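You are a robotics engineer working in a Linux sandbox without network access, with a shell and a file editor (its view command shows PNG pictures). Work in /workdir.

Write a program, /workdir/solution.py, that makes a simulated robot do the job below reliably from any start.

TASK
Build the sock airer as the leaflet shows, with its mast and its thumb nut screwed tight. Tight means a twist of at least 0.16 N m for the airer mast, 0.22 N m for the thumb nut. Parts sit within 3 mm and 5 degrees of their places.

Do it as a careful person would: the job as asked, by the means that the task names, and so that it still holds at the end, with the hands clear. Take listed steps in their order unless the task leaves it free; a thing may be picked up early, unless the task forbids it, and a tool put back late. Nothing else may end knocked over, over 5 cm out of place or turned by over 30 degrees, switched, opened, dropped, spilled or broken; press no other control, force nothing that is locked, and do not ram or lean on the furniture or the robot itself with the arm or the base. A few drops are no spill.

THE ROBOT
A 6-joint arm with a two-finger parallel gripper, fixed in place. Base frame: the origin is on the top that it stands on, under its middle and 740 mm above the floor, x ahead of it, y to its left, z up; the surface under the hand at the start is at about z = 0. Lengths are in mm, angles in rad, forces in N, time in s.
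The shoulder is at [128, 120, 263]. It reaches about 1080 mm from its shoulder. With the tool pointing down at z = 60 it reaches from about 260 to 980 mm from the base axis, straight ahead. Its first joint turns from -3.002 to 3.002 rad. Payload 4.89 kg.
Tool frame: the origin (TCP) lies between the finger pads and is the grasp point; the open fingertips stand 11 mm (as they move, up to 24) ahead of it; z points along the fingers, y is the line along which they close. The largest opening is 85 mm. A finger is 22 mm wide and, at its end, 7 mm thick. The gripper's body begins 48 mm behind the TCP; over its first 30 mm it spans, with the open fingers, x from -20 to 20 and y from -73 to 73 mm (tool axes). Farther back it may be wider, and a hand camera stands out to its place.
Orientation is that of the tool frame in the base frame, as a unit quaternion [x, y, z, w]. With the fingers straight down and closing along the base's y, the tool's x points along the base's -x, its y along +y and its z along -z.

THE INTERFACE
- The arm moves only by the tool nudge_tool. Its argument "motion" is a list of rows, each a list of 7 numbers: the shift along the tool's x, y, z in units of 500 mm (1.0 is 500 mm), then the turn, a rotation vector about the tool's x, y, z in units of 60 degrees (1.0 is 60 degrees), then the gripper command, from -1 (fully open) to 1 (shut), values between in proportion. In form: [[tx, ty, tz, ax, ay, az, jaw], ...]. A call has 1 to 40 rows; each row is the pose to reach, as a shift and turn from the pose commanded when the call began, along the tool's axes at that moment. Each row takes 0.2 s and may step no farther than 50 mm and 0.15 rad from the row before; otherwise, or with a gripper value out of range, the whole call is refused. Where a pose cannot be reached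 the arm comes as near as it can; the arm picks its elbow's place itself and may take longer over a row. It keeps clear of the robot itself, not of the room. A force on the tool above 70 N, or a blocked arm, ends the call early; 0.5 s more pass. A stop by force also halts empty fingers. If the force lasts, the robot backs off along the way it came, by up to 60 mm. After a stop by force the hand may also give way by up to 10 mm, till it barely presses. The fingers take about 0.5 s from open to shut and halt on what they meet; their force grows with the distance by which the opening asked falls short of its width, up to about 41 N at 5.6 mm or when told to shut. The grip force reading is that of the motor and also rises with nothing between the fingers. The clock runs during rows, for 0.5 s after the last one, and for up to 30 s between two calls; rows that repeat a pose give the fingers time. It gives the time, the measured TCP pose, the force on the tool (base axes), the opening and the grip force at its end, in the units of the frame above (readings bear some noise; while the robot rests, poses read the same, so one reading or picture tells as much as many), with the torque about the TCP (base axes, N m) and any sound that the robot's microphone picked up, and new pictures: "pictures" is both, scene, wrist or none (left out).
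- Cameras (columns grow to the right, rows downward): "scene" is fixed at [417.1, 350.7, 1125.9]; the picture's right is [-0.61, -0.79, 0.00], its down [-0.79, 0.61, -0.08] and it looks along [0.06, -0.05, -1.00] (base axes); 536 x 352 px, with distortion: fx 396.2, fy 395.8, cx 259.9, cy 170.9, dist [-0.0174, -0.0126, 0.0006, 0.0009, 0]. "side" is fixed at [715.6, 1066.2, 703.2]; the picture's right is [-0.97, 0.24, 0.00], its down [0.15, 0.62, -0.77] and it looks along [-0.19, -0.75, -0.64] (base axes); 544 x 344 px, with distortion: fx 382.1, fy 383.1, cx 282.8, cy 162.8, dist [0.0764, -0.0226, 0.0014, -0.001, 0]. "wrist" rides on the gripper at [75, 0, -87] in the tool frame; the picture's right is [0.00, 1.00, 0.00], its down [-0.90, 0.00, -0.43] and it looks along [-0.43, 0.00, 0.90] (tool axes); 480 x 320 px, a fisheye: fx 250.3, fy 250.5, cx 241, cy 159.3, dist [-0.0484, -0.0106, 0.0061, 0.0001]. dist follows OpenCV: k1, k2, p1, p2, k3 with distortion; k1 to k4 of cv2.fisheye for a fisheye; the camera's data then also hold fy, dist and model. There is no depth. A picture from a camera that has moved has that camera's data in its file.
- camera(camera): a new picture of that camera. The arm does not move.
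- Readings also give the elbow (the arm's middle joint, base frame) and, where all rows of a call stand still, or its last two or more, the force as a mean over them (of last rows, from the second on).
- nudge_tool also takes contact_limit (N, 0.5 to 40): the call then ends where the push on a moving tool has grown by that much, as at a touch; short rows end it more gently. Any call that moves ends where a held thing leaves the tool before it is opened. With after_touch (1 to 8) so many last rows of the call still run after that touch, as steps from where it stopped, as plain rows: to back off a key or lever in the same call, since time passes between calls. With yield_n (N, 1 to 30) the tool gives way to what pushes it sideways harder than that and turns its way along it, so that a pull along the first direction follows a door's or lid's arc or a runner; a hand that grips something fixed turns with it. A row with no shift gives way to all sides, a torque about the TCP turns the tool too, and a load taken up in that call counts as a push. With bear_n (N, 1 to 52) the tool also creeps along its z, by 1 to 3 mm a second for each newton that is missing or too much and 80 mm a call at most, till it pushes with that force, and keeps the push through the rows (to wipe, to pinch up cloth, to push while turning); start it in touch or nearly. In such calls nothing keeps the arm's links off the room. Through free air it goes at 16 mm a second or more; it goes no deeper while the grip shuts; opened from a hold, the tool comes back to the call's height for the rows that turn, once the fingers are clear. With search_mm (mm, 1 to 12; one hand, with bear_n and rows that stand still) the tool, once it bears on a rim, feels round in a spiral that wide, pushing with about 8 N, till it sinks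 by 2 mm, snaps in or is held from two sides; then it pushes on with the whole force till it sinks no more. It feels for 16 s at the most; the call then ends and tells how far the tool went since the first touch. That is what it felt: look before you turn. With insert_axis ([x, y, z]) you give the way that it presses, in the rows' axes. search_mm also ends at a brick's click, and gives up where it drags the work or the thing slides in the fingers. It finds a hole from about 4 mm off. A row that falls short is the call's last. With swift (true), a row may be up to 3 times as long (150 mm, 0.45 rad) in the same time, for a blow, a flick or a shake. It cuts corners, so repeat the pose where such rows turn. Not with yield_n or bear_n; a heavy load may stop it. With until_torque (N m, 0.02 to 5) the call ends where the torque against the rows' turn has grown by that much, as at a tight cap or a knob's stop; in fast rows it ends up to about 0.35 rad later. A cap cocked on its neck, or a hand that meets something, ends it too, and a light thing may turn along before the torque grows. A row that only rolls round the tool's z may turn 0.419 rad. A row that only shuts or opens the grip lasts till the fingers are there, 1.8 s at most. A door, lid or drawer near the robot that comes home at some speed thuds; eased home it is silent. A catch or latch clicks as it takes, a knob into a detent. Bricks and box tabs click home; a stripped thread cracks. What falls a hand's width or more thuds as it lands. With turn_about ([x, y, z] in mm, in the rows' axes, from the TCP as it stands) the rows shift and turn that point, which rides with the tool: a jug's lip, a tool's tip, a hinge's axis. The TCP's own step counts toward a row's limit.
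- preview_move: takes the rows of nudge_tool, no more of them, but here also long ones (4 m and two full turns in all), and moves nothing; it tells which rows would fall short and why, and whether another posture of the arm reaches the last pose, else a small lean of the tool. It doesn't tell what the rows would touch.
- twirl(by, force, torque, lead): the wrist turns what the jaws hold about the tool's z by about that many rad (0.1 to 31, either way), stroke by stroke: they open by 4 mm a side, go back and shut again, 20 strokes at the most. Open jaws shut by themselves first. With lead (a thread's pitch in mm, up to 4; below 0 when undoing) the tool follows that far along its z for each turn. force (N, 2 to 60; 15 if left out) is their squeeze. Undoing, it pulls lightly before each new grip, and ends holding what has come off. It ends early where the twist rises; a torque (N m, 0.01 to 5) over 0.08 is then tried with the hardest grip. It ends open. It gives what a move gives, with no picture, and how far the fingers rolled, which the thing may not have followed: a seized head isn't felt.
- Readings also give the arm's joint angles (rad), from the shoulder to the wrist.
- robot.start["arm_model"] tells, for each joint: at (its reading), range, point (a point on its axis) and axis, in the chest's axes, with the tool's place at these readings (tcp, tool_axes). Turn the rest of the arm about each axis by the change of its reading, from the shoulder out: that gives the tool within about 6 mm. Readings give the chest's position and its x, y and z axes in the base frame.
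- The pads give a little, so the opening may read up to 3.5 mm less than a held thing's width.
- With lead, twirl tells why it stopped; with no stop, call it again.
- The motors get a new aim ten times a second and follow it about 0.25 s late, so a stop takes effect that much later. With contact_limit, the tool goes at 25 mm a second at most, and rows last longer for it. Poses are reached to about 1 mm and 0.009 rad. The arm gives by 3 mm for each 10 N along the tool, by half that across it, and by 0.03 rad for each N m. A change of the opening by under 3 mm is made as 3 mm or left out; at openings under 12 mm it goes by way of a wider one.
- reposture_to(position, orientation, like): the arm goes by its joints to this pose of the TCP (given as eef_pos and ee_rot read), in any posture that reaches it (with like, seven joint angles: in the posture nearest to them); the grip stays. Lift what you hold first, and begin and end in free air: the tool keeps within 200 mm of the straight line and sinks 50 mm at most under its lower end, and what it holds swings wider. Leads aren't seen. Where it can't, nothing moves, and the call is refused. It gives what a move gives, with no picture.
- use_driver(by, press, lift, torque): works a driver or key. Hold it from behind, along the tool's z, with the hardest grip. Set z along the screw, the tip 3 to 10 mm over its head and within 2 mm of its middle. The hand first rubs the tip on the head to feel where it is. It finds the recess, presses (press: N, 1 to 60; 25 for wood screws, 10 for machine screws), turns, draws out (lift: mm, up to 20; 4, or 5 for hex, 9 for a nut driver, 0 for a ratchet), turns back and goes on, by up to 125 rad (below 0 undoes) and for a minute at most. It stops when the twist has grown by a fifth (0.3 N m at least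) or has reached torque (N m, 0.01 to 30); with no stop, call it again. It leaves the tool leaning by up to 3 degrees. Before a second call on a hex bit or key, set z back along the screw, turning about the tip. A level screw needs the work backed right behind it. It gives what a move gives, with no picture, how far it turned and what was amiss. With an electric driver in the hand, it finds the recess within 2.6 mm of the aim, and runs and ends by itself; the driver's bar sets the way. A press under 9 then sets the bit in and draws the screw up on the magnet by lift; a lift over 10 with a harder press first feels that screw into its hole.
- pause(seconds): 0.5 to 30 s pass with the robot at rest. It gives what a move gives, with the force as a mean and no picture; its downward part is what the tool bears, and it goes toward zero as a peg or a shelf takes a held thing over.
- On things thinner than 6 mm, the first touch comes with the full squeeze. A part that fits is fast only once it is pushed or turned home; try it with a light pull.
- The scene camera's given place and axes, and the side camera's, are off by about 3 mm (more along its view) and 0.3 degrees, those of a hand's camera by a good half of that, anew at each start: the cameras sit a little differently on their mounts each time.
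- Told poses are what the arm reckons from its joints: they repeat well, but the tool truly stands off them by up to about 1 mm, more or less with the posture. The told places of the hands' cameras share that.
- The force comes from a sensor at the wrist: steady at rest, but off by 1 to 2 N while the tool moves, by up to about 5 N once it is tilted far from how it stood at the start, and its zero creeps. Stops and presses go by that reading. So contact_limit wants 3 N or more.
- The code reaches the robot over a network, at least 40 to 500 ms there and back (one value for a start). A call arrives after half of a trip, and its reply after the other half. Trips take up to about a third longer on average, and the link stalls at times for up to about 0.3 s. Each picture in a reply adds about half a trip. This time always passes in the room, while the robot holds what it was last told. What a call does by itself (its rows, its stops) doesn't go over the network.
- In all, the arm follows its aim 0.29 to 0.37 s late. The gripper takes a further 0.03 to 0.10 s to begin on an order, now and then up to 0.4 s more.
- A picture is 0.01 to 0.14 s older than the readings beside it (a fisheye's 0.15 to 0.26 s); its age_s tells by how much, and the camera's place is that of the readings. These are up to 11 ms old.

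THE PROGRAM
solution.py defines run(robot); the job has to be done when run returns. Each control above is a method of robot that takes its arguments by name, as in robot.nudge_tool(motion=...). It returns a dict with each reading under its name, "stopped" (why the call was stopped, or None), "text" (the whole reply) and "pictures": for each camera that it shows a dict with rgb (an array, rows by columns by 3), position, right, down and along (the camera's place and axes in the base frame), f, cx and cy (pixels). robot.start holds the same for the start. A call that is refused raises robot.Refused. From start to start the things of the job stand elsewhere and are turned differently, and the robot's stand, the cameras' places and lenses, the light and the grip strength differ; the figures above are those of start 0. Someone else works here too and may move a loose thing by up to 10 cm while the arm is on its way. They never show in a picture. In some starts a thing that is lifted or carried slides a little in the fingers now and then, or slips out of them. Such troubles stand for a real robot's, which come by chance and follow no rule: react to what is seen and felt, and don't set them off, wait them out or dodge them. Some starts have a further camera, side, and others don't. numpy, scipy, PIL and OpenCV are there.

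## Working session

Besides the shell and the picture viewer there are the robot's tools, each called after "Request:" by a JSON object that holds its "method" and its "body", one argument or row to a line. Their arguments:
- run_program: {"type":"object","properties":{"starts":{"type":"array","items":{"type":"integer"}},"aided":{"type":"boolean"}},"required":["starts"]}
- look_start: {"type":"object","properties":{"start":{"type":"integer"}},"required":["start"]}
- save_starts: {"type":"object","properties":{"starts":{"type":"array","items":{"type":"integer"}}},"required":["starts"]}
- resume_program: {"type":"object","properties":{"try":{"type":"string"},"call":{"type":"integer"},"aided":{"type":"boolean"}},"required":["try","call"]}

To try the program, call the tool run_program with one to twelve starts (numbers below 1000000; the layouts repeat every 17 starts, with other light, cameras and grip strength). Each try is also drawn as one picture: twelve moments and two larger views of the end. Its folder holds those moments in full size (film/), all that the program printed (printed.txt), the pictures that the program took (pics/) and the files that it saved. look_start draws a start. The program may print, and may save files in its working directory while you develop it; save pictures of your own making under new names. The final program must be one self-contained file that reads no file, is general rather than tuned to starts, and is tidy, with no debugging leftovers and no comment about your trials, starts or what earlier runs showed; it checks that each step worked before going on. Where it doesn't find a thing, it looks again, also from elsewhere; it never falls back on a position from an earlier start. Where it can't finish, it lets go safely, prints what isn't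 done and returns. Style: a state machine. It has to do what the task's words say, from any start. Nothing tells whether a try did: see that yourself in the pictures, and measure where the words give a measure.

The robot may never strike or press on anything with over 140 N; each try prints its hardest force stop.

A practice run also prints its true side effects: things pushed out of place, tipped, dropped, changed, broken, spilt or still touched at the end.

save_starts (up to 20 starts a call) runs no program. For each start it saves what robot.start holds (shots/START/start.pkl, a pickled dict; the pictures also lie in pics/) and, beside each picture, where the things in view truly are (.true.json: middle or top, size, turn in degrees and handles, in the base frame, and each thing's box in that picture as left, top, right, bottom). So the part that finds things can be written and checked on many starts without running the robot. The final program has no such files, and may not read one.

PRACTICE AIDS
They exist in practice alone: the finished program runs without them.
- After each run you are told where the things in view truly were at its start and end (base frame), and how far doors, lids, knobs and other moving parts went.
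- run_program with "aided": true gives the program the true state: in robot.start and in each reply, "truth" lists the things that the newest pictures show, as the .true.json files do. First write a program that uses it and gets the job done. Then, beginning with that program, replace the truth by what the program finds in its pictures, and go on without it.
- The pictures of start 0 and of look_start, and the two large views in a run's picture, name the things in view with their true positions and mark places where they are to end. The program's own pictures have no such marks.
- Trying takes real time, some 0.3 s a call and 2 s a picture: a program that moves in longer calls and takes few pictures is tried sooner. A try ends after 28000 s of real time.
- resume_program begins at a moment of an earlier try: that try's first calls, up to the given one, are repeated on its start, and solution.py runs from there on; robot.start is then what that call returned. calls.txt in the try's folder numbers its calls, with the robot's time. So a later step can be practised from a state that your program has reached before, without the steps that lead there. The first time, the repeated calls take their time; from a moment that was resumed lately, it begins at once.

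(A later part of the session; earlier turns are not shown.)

```bash
cd /workdir && cat build.sh && cat src/hand.py
```

```text
#!/bin/bash
cd /workdir
cat src/kin.py src/vision.py src/parts.py src/plan.py src/hand.py src/job.py > solution.py
[ "$1" = debug ] && cat src/debug.py >> solution.py
python3 -c "import solution" && wc -l solution.py


# ---------------------------------------------------------------- the robot

ROW_SHIFT, ROW_TURN, CALL_ROWS, CALL_TURN = 45.0, 0.13, 40, 2.5


class Trouble(Exception):
    """A step did not go as it should."""


class OutOfReach(Trouble):
    """The arm cannot get to where it is sent."""


class Slipped(Trouble):
    """The load has left the fingers."""


class Hand:
    """The arm with its fingers, and the cameras."""

    def __init__(self, robot):
        self.robot, self.kinematics = robot, Kinematics(robot.start)
        self.opening, self.least_width = FULL_OPENING, 0.0
        self.read(robot.start)
        self.told_mount = self.mount = self.pose.inv() @ told_camera(robot.start["pictures"]["wrist"])
        self.random = np.random.default_rng(0)

    @property
    def holding(self):
        return self.least_width > 0

    def read(self, reply):
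        self.pose = Pose(reply["eef_pos"], Rotation.from_quat(reply["ee_rot"]).as_matrix())
        self.joints = np.array(reply["joint angles"])[ARM_JOINTS]
        self.width, self.stopped = reply["gripper_width"], reply["stopped"] or ""
        if self.width < self.least_width:
            self.least_width = 0.0
            raise Slipped("it slipped out of the fingers")
        return reply

    def nudge(self, poses, **options):
        jaw = 1 - 2 * self.opening / FULL_OPENING
        steps = [self.pose.inv() @ pose for pose in poses]
        rows = [[*step.p / 500, *rotvec(step.R) / (math.pi / 3), jaw] for step in steps]
        self.read(self.robot.nudge_tool(motion=np.array(rows).tolist(), **options))

    def run_through(self, path, shift, **options):
        """Goes through poses in rows of a given length. Tells whether it was stopped on the way."""
        poses = [self.pose]
        for goal in path:
            last = poses[-1]
            distance, angle = last.gap(goal)
            count = max(1, math.ceil(distance / shift), math.ceil(angle / ROW_TURN))
            poses += [last.toward(goal, (i + 1) / count) for i in range(count)]
        poses = poses[1:] + [poses[-1]]
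        while poses:
            batch = list(itertools.takewhile(lambda pose: self.pose.gap(pose)[1] < CALL_TURN, poses[:CALL_ROWS]))
            for rows in (batch, [batch[-1]] * 2):
                self.nudge(rows, **options)
                if self.stopped:
                    return True
                distance, angle = self.pose.gap(batch[-1])
                if distance < 3 and angle < 0.018:
                    break
                if rows is not batch or distance > ROW_SHIFT or angle > ROW_TURN:
                    raise OutOfReach("the arm fell short")
            poses = poses[len(batch):]
        return False

    def move(self, *path):
        if self.run_through(path, ROW_SHIFT):
            raise Trouble(self.stopped)

    def touch(self, goal, force=5.0):
        """Creeps toward a pose. Tells whether it met something."""
        return self.run_through([goal], 6, contact_limit=force)

    def settle(self, goal, point, tolerance):
        """Brings a point that rides with the tool over its goal; small tilts free joints that stick."""
        for attempt in range(10):
            miss = self.pose(point) - goal(point)
            if math.hypot(*miss[:2]) < tolerance and abs(miss[2]) < 1 and self.pose.gap(goal)[1] < 0.015:
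                return
            tilt = self.random.uniform(-0.005, 0.005, 3) * (attempt > 0)
            self.move(goal @ Pose(point, turn(tilt)) @ Pose(-point))

    def search(self, down, force, width):
        """Feels round for the hole, then pushes home. Tells whether it found the hole."""
        self.nudge([self.pose] * 3, bear_n=force, search_mm=width, insert_axis=(self.pose.R.T @ down).tolist())
        return "held from two sides" in self.stopped

    def shut_on(self, least, most):
        """Grips with full force. Tells whether the fingers hold something of a width between those given."""
        self.opening = 0.0
        self.nudge([self.pose] * 2)
        if least < self.width < most:
            self.least_width = min(least, self.width - 3)
        return self.holding

    def open_to(self, opening):
        self.opening, self.least_width = opening, 0.0
        self.nudge([self.pose] * 2)

    def twirl(self, angle, torque):
        """Screws on what stands between the fingers. Gives how far they rolled, and whether it became tight."""
        reply = self.read(self.robot.twirl(by=angle, force=15, torque=torque, lead=math.copysign(PITCH, angle)))
        self.opening = self.width
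        return float(reply["fingers rolled"]), "rose to the torque" in self.stopped

    def wrist_view(self):
        picture = self.robot.camera(camera="wrist")["pictures"]["wrist"]
        tool = Pose(self.pose.p, told_camera(picture).R @ self.told_mount.R.T)
        view = View(picture, tool @ self.mount, tool)
        view.hide_hand(self.width)
        return view

    def scene_view(self):
        view = View(self.robot.camera(camera="scene")["pictures"]["scene"])
        cube = np.array(list(itertools.product((-1, 1), repeat=3)))
        joints = [self.kinematics.origin * (1, 1, 0), *self.kinematics.chain(self.joints)[1], self.pose.p]
        for first, second in zip(joints, joints[1:]):
            view.hide(np.vstack([first + LINK_RADIUS * cube, second + LINK_RADIUS * cube]))
        view.hide(self.pose(hand_balls(FULL_OPENING)[:, :3]), 8)
        return view
```

```bash
cd /workdir && cat src/job.py
```

```text
# ---------------------------------------------------------------- the job

@dataclass
class Fitting:
    """How a part goes on: heights of its origin when set down and of the rim that it has to pass, the height
    from which it is let go, the force and width of its search, and how far the hand stands back to see past it."""
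    height: float
    rim: float
    drop: float
    force: float
    width: float
    peek: float = 0.0


@dataclass
class Thread:
    """How a part is screwed on: the TCP's height over its origin, and the twist to give it, in N m."""
    hold: float
    opening: float
    torque: float


FITTINGS = {DISH: Fitting(SEAT[DISH], STUD_TOP, 3, 6, 3, 35), MAST: Fitting(42, STUD_TOP, 2, 8, 4),
            CROWN: Fitting(SEAT[CROWN], MAST_TOP, 3, 6, 3), ARM: Fitting(SEAT[ARM], SEAT[ARM] + TANG, 4, 4, 2, 15),
            DISC: Fitting(SEAT[DISC], MAST_TOP, 2, 5, 3), NUT: Fitting(225, MAST_TOP, 2, 6, 3)}
THREADS = {MAST: Thread(148, 40, 0.24), NUT: Thread(28, 48, 0.3)}
FAN = [(500, swing) for swing in (-0.6, -0.3, 0, 0.3, 0.6)] + [(720, 0.15), (720, -0.15)]
AWKWARD, TRIES_PER_GRASP, PATIENCE = 4.0, 3, 14


State = Enum("State", "SURVEY CALIBRATE CHOOSE SEEK LOOK GRASP SET_ASIDE AIM INSERT RELEASE CHECK SCREW "
                      "RECOVER GIVE_UP DONE")


class Missing(Trouble):
    """A part is not where it was."""

    def __init__(self, part):
        super().__init__(f"the {part.kind.name} is not where it was")
        self.part = part


class Job:
    """The state machine. Each state is the method of its name and gives the next state."""

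    def __init__(self, robot):
        self.robot, self.hand = robot, Hand(robot)
        self.room = Room(self.hand.kinematics)
        self.part, self.missing = self.room.foot, None
        self.grip, self.seat, self.aside = None, None, False
        self.surveyed, self.shunned, self.vain_places, self.dim_places, self.moved_aside = [], [], [], [], set()
        self.misses = self.vain_searches = 0

    def run(self):
        state = State.SURVEY
        while state is not State.DONE:
            try:
                state = getattr(self, state.name.lower())()
            except (Trouble, self.robot.Refused) as trouble:
                print(f"{state.name.lower()}, {self.part.kind.name}: {trouble}")
                state = self.after(trouble, state)

    def after(self, trouble, state):
        """The state that deals with a trouble."""
        self.part.troubles += 1
        if state is State.GIVE_UP:
            return State.DONE
        if isinstance(trouble, Slipped) and state is State.INSERT:
            return State.RELEASE
        if isinstance(trouble, Slipped):
            self.part.pose = self.load_pose().at_height(0)
            self.missing = None if self.part.kind is ARM else self.part
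        elif isinstance(trouble, Missing):
            self.missing = trouble.part
        elif isinstance(trouble, OutOfReach) and state in (State.LOOK, State.GRASP) and self.grip:
            self.shunned.append(self.grip)
        elif state in (State.AIM, State.INSERT):
            self.misses += 1
            self.aside = self.aside or self.misses >= TRIES_PER_GRASP
        return State.RECOVER if self.part.troubles < PATIENCE else State.GIVE_UP

    # ------------------------------------------------------------ moving and looking

    def space(self, opening=None):
        if self.hand.holding:
            return self.room.space(self.grip.width, self.part, self.grip.pose.inv())
        return self.room.space(opening or self.hand.opening)

    def go(self, goal, opening=None):
        """Takes the hand to a pose by a clear way."""
        route = self.space(opening).route(self.hand.pose, goal)
        if route is None:
            raise OutOfReach("there is no clear way")
        if opening and not self.hand.holding:
            self.hand.opening = opening
        self.hand.move(*route)

    def rise(self):
        self.hand.move(self.space().way_up(self.hand.pose, SKY)[1])

    def over(self, point, height, leans=(0.0,), yaws=YAWS):
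        """The easiest pose that points the hand at a place from a height."""
        space, poses = self.space(), [pointing_down(yaw, lean) for lean in leans for yaw in yaws]
        poses = [Pose(point - R[:, 2] * (height - point[2]) / -R[2, 2], R) for R in poses]
        return min(poses, key=lambda pose: space.cost(pose, 3) + 0.1 * pose.gap(self.hand.pose)[1])

    def close_over(self, part):
        self.go(self.over(part.middle, min(part.middle[2] + 135, SKY), (0, 0.5, -0.5)), FULL_OPENING)

    def overview(self, attempt):
        """Views from high up, in a fan round the way to where the scene camera looks. They differ by attempt."""
        camera, origin = told_camera(self.robot.start["pictures"]["scene"]), self.hand.kinematics.origin
        way = bearing(camera.p - camera.R[:, 2] * camera.p[2] / camera.R[2, 2] - origin) + (0, 0.15, -0.15)[attempt % 3]
        views = [self.hand.scene_view()]
        for reach, swing in FAN:
            R = pointing_down(way + swing + (-1) ** attempt * math.pi / 2)
            pose = Pose(origin + reach * heading(way + swing), R).at_height(SKY)
            if self.space().cost(pose, 3) < 2:
                with contextlib.suppress(OutOfReach):
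                    self.go(pose, NARROW_OPENING)
                views += [self.hand.wrist_view()] + ([self.hand.scene_view()] if abs(swing) > 0.5 else [])
        return views

    def load_pose(self):
        return self.hand.pose @ self.grip.pose.inv()

    def unhidden(self, view, part):
        """A view without the load, and without what stands higher than a part."""
        bodies = [other.pose(other.kind.points) for other in self.room.others(part)
                  if other.pose.p[2] > part.pose.p[2] + 9 and not (self.hand.holding and other is self.part)]
        if self.hand.holding and part is not self.part:
            bodies.append(self.load_pose()(self.part.kind.points))
        return view.without(bodies)

    def sightings(self, views, part, last=None):
        """Where some views suggest that a part lies. The likeliest come first, those at other parts' places last."""
        def rank(score, seen, view):
            near_last = last is not None and math.hypot(*(seen.middle - last.p)[:2]) < 200
            taken = any(other.covers(seen.middle) for other in others)
            return np.linalg.norm(seen.middle - view.camera.p) / 3000 - score - 0.2 * near_last + 0.5 * taken

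        room, others = self.room, self.room.others(part)
        twins = [other.pose(other.kind.points) for other in others if other.kind is part.kind]
        others = [other for other in others if not (other.fitted and (part.fitted or other.pose.p[2] > 100))]
        found = [(score, Part(part.kind, pose), view) for view in views for level in room.tiers(part.kind)
                 for score, pose in spot(view.without(twins), part.kind, level)]
        return [room.rested(seen) for _, seen, _ in sorted(found, key=lambda option: rank(*option))
                if room.can_bear(seen.middle)]

    def lay_out(self):
        """Places the parts and the furniture from the survey's views. Only small parts may stay unfound."""
        racks = find_racks(self.surveyed, self.hand.kinematics.origin)
        if len(racks) < 2:
            raise Trouble("the racks of arms were not found")
        for part in self.room.parts:
            part.pose = None
        self.room.furnish(racks, self.surveyed)
        for part in self.room.parts:
            part.pose = part.pose or next(iter(self.sightings(self.surveyed, part)), None)
        if self.room.foot.pose is None:
            raise Trouble("the foot was not found")

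    def recognise(self, part, view, known=True):
        """Measures a loose part in a close view, where it was or wherever else near there that view shows it.

        Gives how far it was off, sideways.
        """
        clear, before, least = self.unhidden(view, part), part.middle, 0.42 if part.kind is MAST else 0.58
        fit = fit_loose(clear, part.kind, part.pose, self.room.levels)
        if part.kind is not ARM and not (known and fit.good(least + 0.12)):
            guesses = [pose for pose in self.sightings([view], part) if math.dist(pose(part.kind.middle), before) < 140]
            guesses = guesses[:16 if part.kind in TIPPING else 3]
            fit = best_fit([fit] + [fit_loose(clear, part.kind, guess, self.room.levels) for guess in guesses])
        if not fit.good(least):
            raise Missing(part)
        part.pose = fit.pose
        return math.hypot(*(part.middle - before)[:2])

    def last_look(self, part):
        """Measures a part between the open fingers, and gives how far it was off.

        One that does not show there, yet is found again in the same place, is taken as measured from above.
        """
        try:
            return self.recognise(part, self.hand.wrist_view())
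        except Missing:
            if any(math.dist(part.middle, place) < 8 for place in self.dim_places):
                return 0.0
            self.dim_places.append(part.middle)
            raise

    def views_round(self, point):
        """Views of a place from up to four sides, each from as near as there is room."""
        def cost(pose):
            x, y, z = (pose @ mount).inv()(point)
            aside = math.hypot(0.5 * math.atan2(x, z), math.atan2(y, z) + 0.15)
            return space.cost(pose, 2) + 10 * aside ** 2 if aside < 0.45 else BLOCKED

        views, space, mount = [], self.space(FULL_OPENING), self.hand.mount
        turns = [pointing_down(yaw, lean) for lean in (0, 0.3, -0.3, 0.6, -0.6) for yaw in YAWS]
        for side in self.hand.kinematics.swivel(point) + YAWS[3::6]:
            for height in (240, 320, 400):
                eye = Pose(point + 120 * heading(side)).at_height(height).p
                pose = min((Pose(eye - R @ mount.p, R) for R in turns), key=cost)
                if cost(pose) < 2.5:
                    with contextlib.suppress(OutOfReach):
                        self.go(pose, FULL_OPENING)
                    views.append(self.hand.wrist_view())
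                    break
        return views

    def confirm(self, part, guess):
        """Looks closely at a place where a part may lie."""
        if part is self.room.foot:
            self.room.move_airer(guess.p)
            self.go(self.over(part.middle, SKY), FULL_OPENING)
            return self.measure_airer(self.hand.wrist_view())
        part.pose = guess
        if part.kind is not ARM:
            self.close_over(part)
            return self.recognise(part, self.hand.wrist_view(), known=False)
        twins = [other.pose(ARM.shape.edges[:, 0]) for other in self.room.others(part) if other.kind is ARM]
        fit = fit_fallen_arm([view.without(twins) for view in self.views_round(part.middle)], guess)
        if not (fit.good(0.58) and self.room.can_bear(fit.pose(BAR_MIDDLE))):
            raise Missing(part)
        part.pose = fit.pose

    def measure_airer(self, view):
        foot = self.room.foot
        fit = fit_shape(self.unhidden(view, foot), FOOT.shape, foot.pose, (15, 15, 0, 0, 0, 0))
        if not fit.good():
            raise Missing(foot)
        self.room.move_airer(fit.pose.p)

    def measure_crown(self, view):
        crown = self.room.crown
        shape = crown_shape(tuple(self.room.open_pockets()))
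        fit = fit_shape(self.unhidden(view, crown), shape, crown.pose, (3, 3, 0.5, 0.03, 0.03, 0.15), NEAR,
                        crown.pose.shifted(12 * UP))
        if not fit.good():
            raise Trouble("the crown is not seen on the mast")
        self.room.move_crown(fit.pose)

    def measure_load(self, view):
        """Measures the part in the fingers. One that has slid far in them is to be laid down and taken anew."""
        guess = view.tool @ self.grip.pose.inv()
        fit = fit_held(view, self.part.kind, guess)
        if not fit.good():
            raise Trouble("it is not seen in the fingers")
        self.grip = replace(self.grip, pose=fit.pose.inv() @ view.tool)
        if fit.pose.gap(guess)[1] > 0.14:
            self.aside = True
            raise Trouble("it has swung in the fingers")

    def see_seated(self, part, play):
        """Measures a part on the airer, from other sides if it does not show from here."""
        for attempt in range(3):
            if attempt:
                yaw = bearing(self.hand.pose.R[:, 0]) + 2
                self.go(self.over(part.middle, part.pose.p[2] + part.kind.height + 70, yaws=(yaw, yaw + 0.5)))
            view = self.hand.wrist_view()
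            fit = fit_seated(self.unhidden(view, part), part.kind, part.pose, play)
            if fit.good():
                return fit
        part.fitted = False
        raise Missing(part)

    # ------------------------------------------------------------ where parts go

    def seats(self, part):
        """The poses that a part may be set down in, each with a cost."""
        axis = self.room.foot.pose.at_height(FITTINGS[part.kind].height).p
        if part.kind is ARM:
            return self.room.pocket_seats()
        if part.kind is CROWN:
            blind = self.hand.kinematics.swivel(axis)
            return [(0, Pose(axis, turn((blind + pocket_angle(i + 0.5)) * UP))) for i in range(POCKETS)]
        return [(0, Pose(axis, turn(yaw * UP))) for yaw in YAWS]

    def plan_grasp(self):
        """Picks the grasp, and decides whether the part has to be laid down elsewhere first.

        Where there is no room for any grasp, the arm's links may come nearer to things.
        """
        part, room, near = self.part, self.room, self.hand.pose
        self.aside = self.aside or (part.kind in TIPPING and not part.upright)
        cost, grasp = (BLOCKED, None) if self.aside else room.best_grasp(part, self.seats(part), near, self.shunned)
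        if cost >= BLOCKED or (cost > AWKWARD and part.kind is not ARM and part not in self.moved_aside):
            other_cost, other = room.best_grasp(part, room.resting_places(part), near, self.shunned, rough=True)
            if other_cost < cost - 2:
                self.aside, grasp = True, other
        self.grip = grasp
        if grasp is None and not room.cramped:
            room.cramped = True
            self.plan_grasp()

    def pick_seat(self, seats):
        self.seat = self.room.best_seat(self.part, self.grip, seats)[1]
        if self.seat is None:
            raise Trouble("no place for it can be reached")
        return self.seat

    def height_over_seat(self):
        return self.load_pose().p[2] - self.seat.p[2]

    # ------------------------------------------------------------ the states

    def survey(self):
        """Swings clear of the stand's post, draws the hand in, and finds the kit and what stands round it."""
        hand, origin = self.hand, self.hand.kinematics.origin
        out = (hand.pose.p - origin) * (1, 1, 0)
        way = heading(max(bearing(out), SWIVEL_AT_POST + 0.55))
        hand.move(*[Pose(origin + reach * way, hand.pose.R).at_height(SKY) for reach in (np.linalg.norm(out), 430)])
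        self.surveyed += self.overview(self.room.foot.troubles)
        self.lay_out()
        return State.CALIBRATE

    def calibrate(self):
        """Finds how the hand's camera sits, from views of the foot from several sides."""
        foot, views = self.room.foot, []
        ahead = self.hand.kinematics.swivel(foot.pose.p)
        for yaw, lean, height in ((1.0, 0, 130), (2.1, -0.3, 200), (3.1, 0.35, 120), (4.2, -0.2, 100), (5.3, 0, 180)):
            pose = self.over(foot.pose.p, height, [lean], [ahead + yaw])
            self.go(pose if self.space().cost(pose, 2) < 2 else self.over(foot.pose.p, height + 30), FULL_OPENING)
            views.append(self.hand.wrist_view())
        places = [fit_shape(view, FOOT.shape, foot.pose, (15, 15, 0, 0, 0, 0)).pose.p for view in views]
        correction, fit = fit_mount(views, FOOT.shape, Pose(np.median(places, 0)))
        if not fit.good(0.5):
            raise Missing(foot)
        self.hand.mount = self.hand.mount @ correction
        for view in self.surveyed:
            view.camera = view.tool @ self.hand.mount if view.tool else view.camera
        self.lay_out()
        self.room.move_airer(fit.pose.p)
        return State.CHOOSE

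    def choose(self):
        """Takes up the next part in the leaflet's order."""
        room = self.room
        loose = [part for part in room.parts if not part.fitted]
        if not loose:
            self.rise()
            return State.DONE
        self.part, self.aside, self.shunned, room.cramped = loose[0], False, [], False
        if self.part.kind is ARM:
            self.part = min((part for part in loose if part.kind is ARM),
                            key=lambda part: (part.troubles, np.linalg.norm(part.middle - room.foot.pose.p)))
            for later in loose:
                if len(room.open_pockets()) == POCKETS and later.kind is not ARM and later.pose is not None \
                        and later not in self.moved_aside and room.cost_under_arms(later) > AWKWARD:
                    self.part, self.aside = later, True
        self.missing = self.part if self.part.pose is None else None
        return State.SEEK if self.missing else State.LOOK

    def seek(self):
        """Looks for a missing part from above, then closely at the likeliest places that have not been tried."""
        part, dish, tries = self.missing, self.room.of_kind(DISH)[0], 0
        last, marker = part.pose, dish if part is self.room.foot and dish.fitted else part
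        views = self.overview(self.vain_searches)
        for guess in self.sightings(views, marker, last=last):
            place = Part(part.kind, guess).middle
            visits = sum(np.linalg.norm(place - old) < 35 for old in self.vain_places)
            if tries < 4 and visits <= self.vain_searches // 2:
                tries += 1
                self.vain_places.append(place)
                with contextlib.suppress(Trouble):
                    self.confirm(part, guess)
                    self.missing, self.vain_searches, self.vain_places = None, 0, []
                    return self.resume()
        if part is self.room.foot:
            self.room.move_airer(last.p)
        part.pose = last
        self.vain_searches += 1
        if self.vain_searches > 4:
            return State.GIVE_UP
        raise Trouble(f"the {part.kind.name} is nowhere to be seen")

    def look(self):
        """Measures the part from above, from over its likely grasp if it has one."""
        part = self.part
        if part.kind is ARM and part.troubles:
            self.confirm(part, part.pose)
        self.plan_grasp()
        if self.grip:
            self.go(backed(part.pose @ self.grip.pose, HOVER), self.grip.opening)
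        else:
            self.close_over(part)
        if self.recognise(part, self.hand.wrist_view()) > 25:
            raise Trouble("it has moved")
        return State.GRASP

    def grasp(self):
        """Takes the part, after a last look at it between the open fingers."""
        hand, part = self.hand, self.part
        self.plan_grasp()
        if self.grip is None:
            raise Trouble("there is no room to take it")
        tool = part.pose @ self.grip.pose
        self.go(backed(tool, HOVER), self.grip.opening)
        blocked = hand.touch(backed(tool, 4))
        moved = self.last_look(part)
        tool = part.pose @ self.grip.pose
        if moved > 4 or hand.pose.gap(tool)[1] > 0.2:
            raise Trouble("it has moved")
        if not blocked and hand.touch(tool):
            hand.move(backed(hand.pose, 1))
        if hand.pose.gap(tool)[0] > 3.5 or not hand.shut_on(*self.grip.widths):
            self.shunned.append(self.grip)
            raise Trouble("the fingers did not get round it")
        on_airer = math.hypot(*(part.pose.p - self.room.foot.pose.p)[:2]) < 30
        lifted = hand.pose.shifted(max(LIFT, on_airer * (FITTINGS[part.kind].rim + 10 - part.pose.p[2])) * UP)
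        hand.move(lifted, backed(lifted, HOVER - LIFT))
        self.misses = 0
        return State.SET_ASIDE if self.aside else State.AIM

    def set_aside(self):
        """Lays the part down where it is easy to take."""
        hand, part = self.hand, self.part
        tool = self.pick_seat(self.room.resting_places(part)) @ self.grip.pose
        self.go(tool.shifted(HOVER * UP))
        for _ in range(2):
            hand.touch(tool.shifted(-2 * UP), 4)
            if self.height_over_seat() < 2:
                break
        if self.height_over_seat() > 30:
            raise Trouble("something is in the way")
        hand.open_to(self.grip.opening)
        part.pose = self.seat
        part.troubles += 1
        self.moved_aside.add(part)
        hand.move(backed(hand.pose, HOVER))
        return State.CHOOSE if part.troubles < PATIENCE else State.GIVE_UP

    def aim(self):
        """Brings the part over the airer, and measures both in one picture."""
        part, fitting = self.part, FITTINGS[self.part.kind]
        seat = self.pick_seat(self.seats(part))
        hover = seat.at_height(fitting.rim + 25) @ self.grip.pose
        upright = Pose(hover.p, turn(shortest_turn(hover.R[:, 2], -UP)) @ hover.R)
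        self.go(hover.toward(upright, 0.6) @ Pose(-fitting.peek * EX))
        view = self.hand.wrist_view()
        self.measure_load(view)
        self.measure_airer(view)
        if part.kind is ARM:
            self.measure_crown(view)
        self.pick_seat([(cost + option.gap(seat)[1], option) for cost, option in self.seats(part)])
        return State.INSERT

    def insert(self):
        """Lowers the part onto its seat, feeling for the way where it lands on a rim."""
        hand, fitting = self.hand, FITTINGS[self.part.kind]
        home, lead, up = self.seat @ self.grip.pose, self.grip.pose.inv().p, self.seat.R[:, 2]
        over_rim = home.shifted((fitting.rim - fitting.height + 2) * up)
        self.go(over_rim.shifted(15 * UP))
        if hand.touch(over_rim, 6) and hand.pose.gap(over_rim)[0] > 1.5:
            raise Trouble("it meets the rim too early")
        for _ in range(3 if self.part.kind is ARM else 1):
            hand.settle(over_rim, lead, 0.25 if self.part.kind is ARM else 0.5)
            landed = hand.touch(home.shifted(-7 * up), 4)
            if self.height_over_seat() < fitting.rim - fitting.height - 3:
                break
            if self.part.kind is ARM:
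                hand.move(hand.pose.shifted(2 * up))
        if not landed:
            raise Trouble("it met no seat")
        for _ in range(3):
            before = self.height_over_seat()
            if before < fitting.drop or hand.search(-up, fitting.force, fitting.width) and self.height_over_seat() < 6:
                return State.RELEASE
            if self.height_over_seat() > before - 1.5:
                break
        if self.height_over_seat() > fitting.drop + 0.5:
            raise Trouble(f"it stays {self.height_over_seat():.0f} mm over its seat")
        return State.RELEASE

    def release(self):
        hand, part = self.hand, self.part
        hand.open_to(self.grip.opening)
        self.room.build_in(part, self.seat)
        hand.move(backed(hand.pose, 50))
        return State.CHECK

    def check(self):
        """Sees that the part sits where it was put."""
        part = self.part
        fit = self.see_seated(part, 3.0)
        offset = Part(part.kind, fit.pose).middle - part.middle
        if part.kind is CROWN:
            self.room.move_crown(fit.pose)
        if offset[2] > (6 if part.kind is ARM else 4.5) or np.linalg.norm(offset) > 14:
            part.pose, part.fitted = fit.pose, False
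            raise Trouble("it has not stayed in its seat")
        return State.SCREW if part.kind in THREADS else State.CHOOSE

    def screw(self):
        """Turns the mast or the nut from above till it is tight."""
        hand, part, thread = self.hand, self.part, THREADS[self.part.kind]
        self.go(self.over(self.room.foot.pose.p, MAST_TOP + 60), thread.opening)
        self.measure_airer(hand.wrist_view())
        tool = Pose(self.room.foot.pose.p, hand.pose.R).at_height(part.pose.p[2] + thread.hold)
        hand.move(tool.at_height(hand.pose.p[2]))
        if hand.touch(tool) and hand.pose.gap(tool)[0] > 4:
            raise Trouble("the fingers did not get round it")
        hand.settle(tool.at_height(hand.pose.p[2]), np.zeros(3), 0.4)
        for _ in range(5):
            rolled, tight = hand.twirl(31, thread.torque)
            part.pose = part.pose.at_height(max(part.pose.p[2] - PITCH * rolled / (2 * math.pi), SEAT[part.kind]))
            if tight:
                break
        hand.open_to(thread.opening)
        hand.move(hand.pose.at_height(MAST_TOP + 60))
        if not tight:
            raise Trouble("it does not become tight")
        self.measure_airer(hand.wrist_view())
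        counted, seen = part.pose.p[2], self.see_seated(part, 0.3).pose.p[2]
        standing = (counted + seen) / 2 - SEAT[part.kind]
        if standing > 2.5:
            raise Trouble(f"it is tight {standing:.0f} mm over its seat")
        part.pose = part.pose.at_height(SEAT[part.kind])
        return State.CHOOSE

    def recover(self):
        """Gets the hand clear after a trouble."""
        hand = self.hand
        if not hand.holding:
            hand.open_to(max(hand.opening, self.grip.opening if self.grip else FULL_OPENING))
        self.hand.move(self.space().way_up(hand.pose, min(hand.pose.p[2] + HOVER, SKY))[1])
        return State.SEEK if self.missing else self.resume()

    def resume(self):
        """The state that carries the work on."""
        if self.part is self.room.foot:
            return State.CALIBRATE if self.room.fixtures and self.part.pose else State.SURVEY
        if self.hand.holding:
            return State.SET_ASIDE if self.aside else State.AIM
        if self.part.fitted:
            return State.SCREW if self.part.kind in THREADS else State.CHOOSE
        return State.LOOK if self.grip else State.CHOOSE

    def give_up(self):
        """Says what is left to do, lays down what the hand holds and gets clear."""
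        left = [part for part in self.room.parts if not part.fitted or (part is self.part and part.kind in THREADS)]
        print("not done:", ", ".join(part.kind.name for part in left))
        if self.hand.holding:
            self.set_aside()
        self.rise()
        return State.DONE


def run(robot):
    Job(robot).run()
```

```bash
cd /workdir && cat src/debug.py; cat x_tight.py
```

```text
# ================= debug wrapper (dev only)
import pickle, time, traceback
np.set_printoptions(suppress=True, linewidth=200, precision=2)
LOG = []
def _true(truth, part):
    c = [t for t in truth or [] if t['name'].endswith(part.kind.name)]
    if not c or part.pose is None: return None
    lo, hi = part.kind.shape.edges[:, 0].min(0), part.kind.shape.edges[:, 0].max(0)
    mid = part.pose({'mast': (0, 0, 97), 'arm': (53, 0, 11), 'nut': (0, 0, 12.5), 'foot': (0, 0, 25)}.get(part.kind.name, (lo + hi) / 2))
    t = min(c, key=lambda t: np.linalg.norm(mid - t['centre']))
    return '%s tilt %s' % ((mid - t['centre']).round(1), t['tilt'])
class Spy:
    def __init__(s, robot): s.r, s.start, s.Refused, s.n, s.truth, s.last = robot, robot.start, robot.Refused, 0, robot.start.get('truth'), None
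    def __getattr__(s, name):
        def call(**kw):
            o = getattr(s.r, name)(**kw); s.n += 1; s.last = o
            if name == 'camera': s.truth = o.get('truth')
            s.trace.append((s.n, name, {k: v for k, v in kw.items() if k != 'motion'}, {k: v for k, v in o.items() if k in ('time', 'eef_pos', 'contact_force', 'torque', 'gripper_width', 'stopped')}, ' / '.join(l for l in o['text'].split('\n') if not l.startswith(('time','eef_pos','ee_rot','contact_force','torque','gripper_','joint','elbow','chest','stopped','picture')))[:400]))
            return o
        return call
    trace = []
def _view(e):
    pic = dict(e['pic']); pic['rgb'] = cv2.imdecode(pic['rgb'], 1)
    v = View(pic, Pose(*e['cam']), e['tool'] and Pose(*e['tool'])); v.usable = cv2.imdecode(e['usable'], 0).astype(np.float32); return v
def _restore(job, folder, call):
    L, _ = pickle.load(open('/workdir/runs/%s/log.pkl' % folder, 'rb')); room = job.room
    def put(e):
        for p, (n, fitted, pose) in zip(room.parts, e['parts']): p.fitted, p.pose = fitted, pose and Pose(*pose)
    put([e for e in L if e['state'] == 'CALIBRATE'][0]); sv = [_view(e) for e in L if e['state'] == 'SURVEY']; e = [e for e in L if e['tool']][-1]
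    for v in sv: v.camera = v.tool @ Pose(*e['tool']).inv() @ Pose(*e['cam']) if v.tool else v.camera
    room.furnish(find_racks(sv, room.kinematics.origin), sv)
    e = [e for e in L if e['call'] <= call and e['tool']][-1]; put(e); job.hand.mount = Pose(*e['tool']).inv() @ Pose(*e['cam'])
    for a in room.of_kind(ARM):
        if a.fitted: room.build_in(a, a.pose)
    job.hand.opening = job.hand.width; job.survey = lambda: State.CHOOSE
def run(robot):
    resumed = 'arm_model' not in robot.start or robot.start.get('time', 0) > 5
    if resumed:
        folder, call, exp = open('/workdir/resume.txt').read().split()
        first = pickle.load(open('/workdir/shots/%d/start.pkl' % (int(folder.split('start')[1]) % 17), 'rb'))
        robot.start.update(robot.pause(seconds=0.5)); robot.start['arm_model'] = first['arm_model']
        robot.start['pictures'] = {c: robot.camera(camera=c)['pictures'][c] for c in ('scene', 'wrist')}
    spy = Spy(robot); job = Job(spy)
    if resumed: _restore(job, folder, int(call))
    g = globals(); now = ['']; t0 = time.time()
    out = open('log.txt', 'w')
    def say(*a): print(*a, file=out, flush=True)
    fs = g['fit_shape']
    def fit_shape_(view, shape, pose, slack, stages=WIDE, about=None):
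        f = fs(view, shape, pose, slack, stages, about)
        if LOG: LOG[-1]['fits'].append((getattr(shape, 'tag', 'crown'), pose.p, pose.R, f.pose.p, f.pose.R, f.share, f.count))
        say('      fit', getattr(shape, 'tag', 'crown'), '%.2f %d' % (f.share, f.count), 'moved', f.pose.p - pose.p, np.degrees(rotvec(f.pose.R @ pose.R.T)).round(1), 'at', f.pose.p.round(1))
        return f
    ffa = g['fit_fallen_arm']
    def ffa_(views, last):
        t = time.time(); f = ffa(views, last); R = f.pose.R
        LOG[-1]['fallen'] = (len(views), last.p, last.R, f.pose.p, f.pose.R)
        say('      fallen %.2f %d' % (f.share, f.count), 'mid', f.pose(BAR_MIDDLE).round(), 'x', R[:, 0], 'z', R[:, 2], 'tilt %.0f' % np.degrees(np.arccos(R[2, 2])), 'truth', _true(spy.truth, Part(ARM, f.pose)), '%.0f s' % (time.time() - t)); return f
    g['fit_fallen_arm'] = ffa_
    for k in (FOOT, DISH, MAST, ARM, DISC, NUT): k.shape.tag = k.name
    LEAFLET.tag = 'leaflet'; BOARD_FACE.tag = 'board'; BAR.tag = 'arm'; TANG_END.tag = 'tang'; g['fit_shape'] = fit_shape_
    for name in ('wrist_view', 'scene_view'):
        def viewer(f=getattr(job.hand, name), name=name):
            v = f(); pic = dict(v.lens); pic['rgb'] = cv2.imencode('.png', pic['rgb'])[1]
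            LOG.append(dict(pic=pic, cam=(v.camera.p, v.camera.R), tool=v.tool and (v.tool.p, v.tool.R), width=job.hand.width, state=now[0], part=job.part.kind.name, truth=spy.truth, fits=[], call=spy.n, usable=cv2.imencode('.png', v.usable.astype(np.uint8))[1],
                            parts=[(p.kind.name, p.fitted, p.pose and (p.pose.p, p.pose.R)) for p in job.room.parts], grip=job.grip and (job.grip.pose.p, job.grip.pose.R)))
            say('    view', len(LOG) - 1, name, 'call', spy.n, 'tcp', job.hand.pose.p); return v
        setattr(job.hand, name, viewer)
    for st in State:
        if st is State.DONE: continue
        def state(f=getattr(job, st.name.lower()), st=st):
            now[0] = st.name; say(st.name, job.part.kind.name, 'call', spy.n, 't %.0f' % (time.time() - t0)); n0 = len(spy.trace)
            try: return f()
            except Exception as e:
                say('  TROUBLE', repr(e))
                if not isinstance(e, Trouble): say(traceback.format_exc())
                raise
            finally:
                for n, name, kw, o, tail in spy.trace[n0:]:
                    if name != 'camera' and (o.get('stopped') or 'sound' in tail or 'leant' in tail or 'hear' in tail or 'search_mm' in kw or name == 'twirl'): say('    #%d' % n, name, o['eef_pos'], 'F', o['contact_force'], 'w', o['gripper_width'], '|', (str(o.get('stopped') or '')[:75] + (' // ' + tail.replace('\n', ' / ')[:150] if name == 'twirl' or 'sound' in tail or 'hear' in tail or 'search_mm' in kw else '')), 'SEARCH' * ('search_mm' in kw))
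                if st is State.SURVEY:
                    for p in job.room.parts: say('   ', p.kind.name, p.pose and p.pose.p.round())
                    say('    fixtures', len(job.room.fixtures), [job.room.frame.inv()(s.pose.p).round() for s in job.room.fixtures[6:7] + job.room.backdrop[-1:]] if job.room.frame else '')
                if st is State.CALIBRATE: d = job.hand.told_mount.inv() @ job.hand.mount; say('    mount', d.p, rotvec(d.R) * 1000)
                if st is State.GRASP and job.grip: say('    grip', job.grip.pose.p, job.grip.pose.R[:, 2], 'open', job.grip.opening, 'cost %.1f' % job.grip.cost, 'w', job.hand.width, 'aside', job.aside, 'rough', job.grip.rough)
                if st in (State.AIM,) and job.grip: say('    grip', job.grip.pose.p, job.grip.pose.R[:, 2], 'seat', job.seat and job.seat.p)
                if st in (State.INSERT,): say('    over seat %.1f' % job.height_over_seat(), 'miss', (((job.hand.pose @ job.grip.pose.inv()).p - job.seat.p) @ job.seat.R)[:2])
                if spy.truth and st in (State.CHECK, State.SCREW): say('    vs truth', _true(spy.truth, job.part), 'foot', _true(spy.truth, job.room.foot))
        setattr(job, st.name.lower(), state)
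    try:
        if resumed and exp != '-': exec(open('/workdir/' + exp).read(), dict(g, job=job, say=say, spy=spy, _true=_true))
        elif not resumed and open('/workdir/inject.txt').read().strip(): exec(open('/workdir/' + open('/workdir/inject.txt').read().strip()).read(), dict(g, job=job, say=say, spy=spy, _true=_true))
        else: job.run()
    finally:
        pickle.dump((LOG, spy.trace), open('log.pkl', 'wb')); print('calls', spy.n, 'views', len(LOG), 'real %.0f s' % (time.time() - t0))
import numpy as np
from scipy.spatial.transform import Rotation
def run(robot):
    def yaw(o):
        R=Rotation.from_quat(o['ee_rot']).as_matrix(); return np.degrees(np.arctan2(R[1,0],R[0,0]))
    print(robot.start['text'][-130:].replace('\n',' / '))
    z=robot.pause(seconds=.5)['torque'][2]
    o=robot.nudge_tool(motion=[[0,0,0,0,0,0,1]]*5); y0=yaw(o); print('zero',z,'gripped',o['torque'][2],o['gripper_width'])
    for way,limit in ((1,.1),(-1,.1),(-1,.15),(-1,.2),(-1,.3),(-1,.4)):
        o=robot.nudge_tool(motion=[[0,0,0,0,0,way*.4*i/60,1] for i in range(1,21)],until_torque=limit)
        print(way,limit,'turned %.1f T %.3f'%((y0-yaw(o)+180)%360-180,o['torque'][2]-z),o['stopped'] and o['stopped'][:18])
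        if way<0 and not o['stopped']: break
    robot.nudge_tool(motion=[[0,0,0,0,0,0,-.2]]*3)
```

```bash
cd /workdir && ls runs | tail -30; grep -h "twirl" runs/049_start10[1-6]/log.txt | cut -c1-330 | head -30; cat runs/057_start137/calls.txt | sed -n 55,70p | cut -c1-250
```

```text
054_start125
054_start126
054_start127
054_start128
054_start129
054_start130
054_start131
054_start132
054_start1735
054_start1764
054_start1815
054_start1849
055_start1735
057_start127
057_start133
057_start134
057_start135
057_start136
057_start137
057_start138
057_start139
057_start140
057_start141
057_start142
057_start1735
058_start137
059_start137
060_start137
061_start137
062_start1735
    #67 twirl [505.7, 284.5, 186.9] F [0.2, 0.3, -0.7] w 38.5 |  // mean force: [0.15, 0.36, -0.78] / fingers rolled: 16.755 / strokes: 6 
    #68 twirl [506.0, 284.3, 184.9] F [-0.4, 0.3, -0.4] w 38.5 | the twist at the wrist rose to the torque asked for // mean force: [-0.33, 0.37, -0.52] / fingers rolled: 9.809 / strokes: 6 
    #264 twirl [505.5, 284.1, 249.8] F [-0.5, 0.6, 0.2] w 50.8 |  // mean force: [-0.37, 0.5, 0.01] / fingers rolled: 17.802 / strokes: 7 
    #265 twirl [505.9, 283.9, 246.7] F [-0.4, 0.5, -0.1] w 50.4 |  // mean force: [-0.58, 0.77, -0.14] / fingers rolled: 15.708 / strokes: 6 
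    #266 twirl [505.6, 284.2, 246.0] F [-0.4, 0.8, -0.4] w 49.9 | the twist at the wrist rose to the torque asked for // mean force: [-0.32, 0.77, -0.41] / fingers rolled: 4.416 / strokes: 4 
    #66 twirl [573.7, 159.9, 187.1] F [0.1, 0.3, -0.1] w 38.8 |  // mean force: [0.27, 0.3, -0.09] / fingers rolled: 16.755 / strokes: 6 
    #67 twirl [573.1, 160.1, 183.6] F [0.5, 0.1, -0.8] w 38.8 | the twist at the wrist rose to the torque asked for // mean force: [0.44, 0.22, -0.67] / fingers rolled: 10.455 / strokes: 6 
    #251 twirl [573.9, 159.8, 249.2] F [1.0, 0.5, -0.5] w 50.8 |  // mean force: [0.86, 0.55, -0.52] / fingers rolled: 17.977 / strokes: 7 
    #252 twirl [574.3, 160.1, 245.3] F [0.1, 0.3, -0.3] w 50.4 |  // mean force: [0.15, 0.22, -0.01] / fingers rolled: 15.708 / strokes: 6 
    #253 twirl [573.6, 160.0, 244.5] F [0.6, 0.5, -0.3] w 49.6 | the twist at the wrist rose to the torque asked for // mean force: [0.51, 0.5, -0.07] / fingers rolled: 4.433 / strokes: 4 
    #67 twirl [375.3, -539.3, 185.5] F [-0.5, 0.5, 0.3] w 38.6 |  // mean force: [-0.51, 0.54, 0.19] / fingers rolled: 19.024 / strokes: 7 
    #68 twirl [374.9, -538.9, 184.7] F [-0.2, 0.7, 0.3] w 38.2 | the twist at the wrist rose to the torque asked for // mean force: [-0.32, 0.5, 0.25] / fingers rolled: 7.522 / strokes: 5 
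    #254 twirl [375.5, -539.1, 250.3] F [-0.5, 0.8, 0.2] w 50.7 |  // mean force: [-0.47, 0.84, 0.19] / fingers rolled: 18.326 / strokes: 7 
    #255 twirl [374.7, -538.8, 247.3] F [-0.4, 0.7, 0.4] w 50.3 |  // mean force: [-0.43, 0.74, 0.42] / fingers rolled: 15.708 / strokes: 6 
    #256 twirl [374.7, -539.2, 246.8] F [-0.4, 0.7, 0.2] w 49.5 | the twist at the wrist rose to the torque asked for // mean force: [-0.53, 0.82, 0.16] / fingers rolled: 4.276 / strokes: 4 
    #73 twirl [681.0, 212.9, 186.2] F [0.0, 0.3, 0.6] w 38.4 |  // mean force: [0.08, 0.2, 0.74] / fingers rolled: 16.581 / strokes: 6 
    #74 twirl [681.0, 213.0, 184.1] F [-0.1, 0.3, 0.6] w 38.4 | the twist at the wrist rose to the torque asked for // mean force: [0.07, 0.05, 0.52] / fingers rolled: 9.442 / strokes: 6 
    #69 twirl [578.6, 168.5, 186.4] F [-0.4, -0.3, 0.1] w 38.8 |  // mean force: [-0.18, -0.37, 0.1] / fingers rolled: 16.755 / strokes: 6 
    #70 twirl [578.3, 168.7, 183.8] F [0.1, -0.1, 0.0] w 38.8 | the twist at the wrist rose to the torque asked for // mean force: [0.0, 0.02, 0.08] / fingers rolled: 10.036 / strokes: 6 
    #303 twirl [578.3, 168.4, 249.2] F [0.3, 0.2, -0.2] w 50.4 |  // mean force: [0.35, 0.14, -0.1] / fingers rolled: 19.897 / strokes: 7 
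    #304 twirl [578.3, 168.5, 245.7] F [0.1, 0.7, -0.3] w 50.4 |  // mean force: [0.15, 0.47, -0.4] / fingers rolled: 15.708 / strokes: 6 
    #305 twirl [578.0, 168.0, 245.4] F [0.1, 0.4, -0.3] w 50.4 | the twist at the wrist rose to the torque asked for // mean force: [0.23, 0.57, -0.3] / fingers rolled: 2.234 / strokes: 3 
    #102 twirl [589.1, 175.9, 186.5] F [0.0, -0.2, -0.8] w 38.5 |  // mean force: [-0.07, 0.04, -0.68] / fingers rolled: 16.755 / strokes: 6 
    #103 twirl [590.0, 176.6, 184.1] F [-0.2, -0.6, -0.9] w 38.5 | the twist at the wrist rose to the torque asked for // mean force: [-0.03, -0.42, -0.62] / fingers rolled: 9.634 / strokes: 6 
    #297 twirl [589.3, 175.6, 250.5] F [-0.3, 0.5, -1.0] w 50.8 |  // mean force: [-0.44, 0.52, -1.19] / fingers rolled: 17.802 / strokes: 7 
    #298 twirl [589.4, 175.6, 248.1] F [-0.3, 0.7, -0.6] w 50.8 |  // mean force: [-0.55, 0.56, -0.83] / fingers rolled: 15.708 / strokes: 6 
    #299 twirl [589.6, 175.6, 247.6] F [-1.0, -0.5, -0.9] w 50.8 | the twist at the wrist rose to the torque asked for // mean force: [-0.98, -0.36, -1.04] / fingers rolled: 4.712 / strokes: 4 
55 104.6 s nudge_tool
56 105.9 s nudge_tool
57 107.2 s nudge_tool
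58 107.2 s camera
59 111.8 s nudge_tool
60 111.9 s camera
61 113.0 s nudge_tool
62 118.0 s nudge_tool
63 181.2 s twirl
64 225.8 s twirl
65 226.8 s nudge_tool
66 228.3 s nudge_tool
67 228.4 s camera
68 228.5 s camera
69 232.3 s nudge_tool
70 232.4 s camera
```

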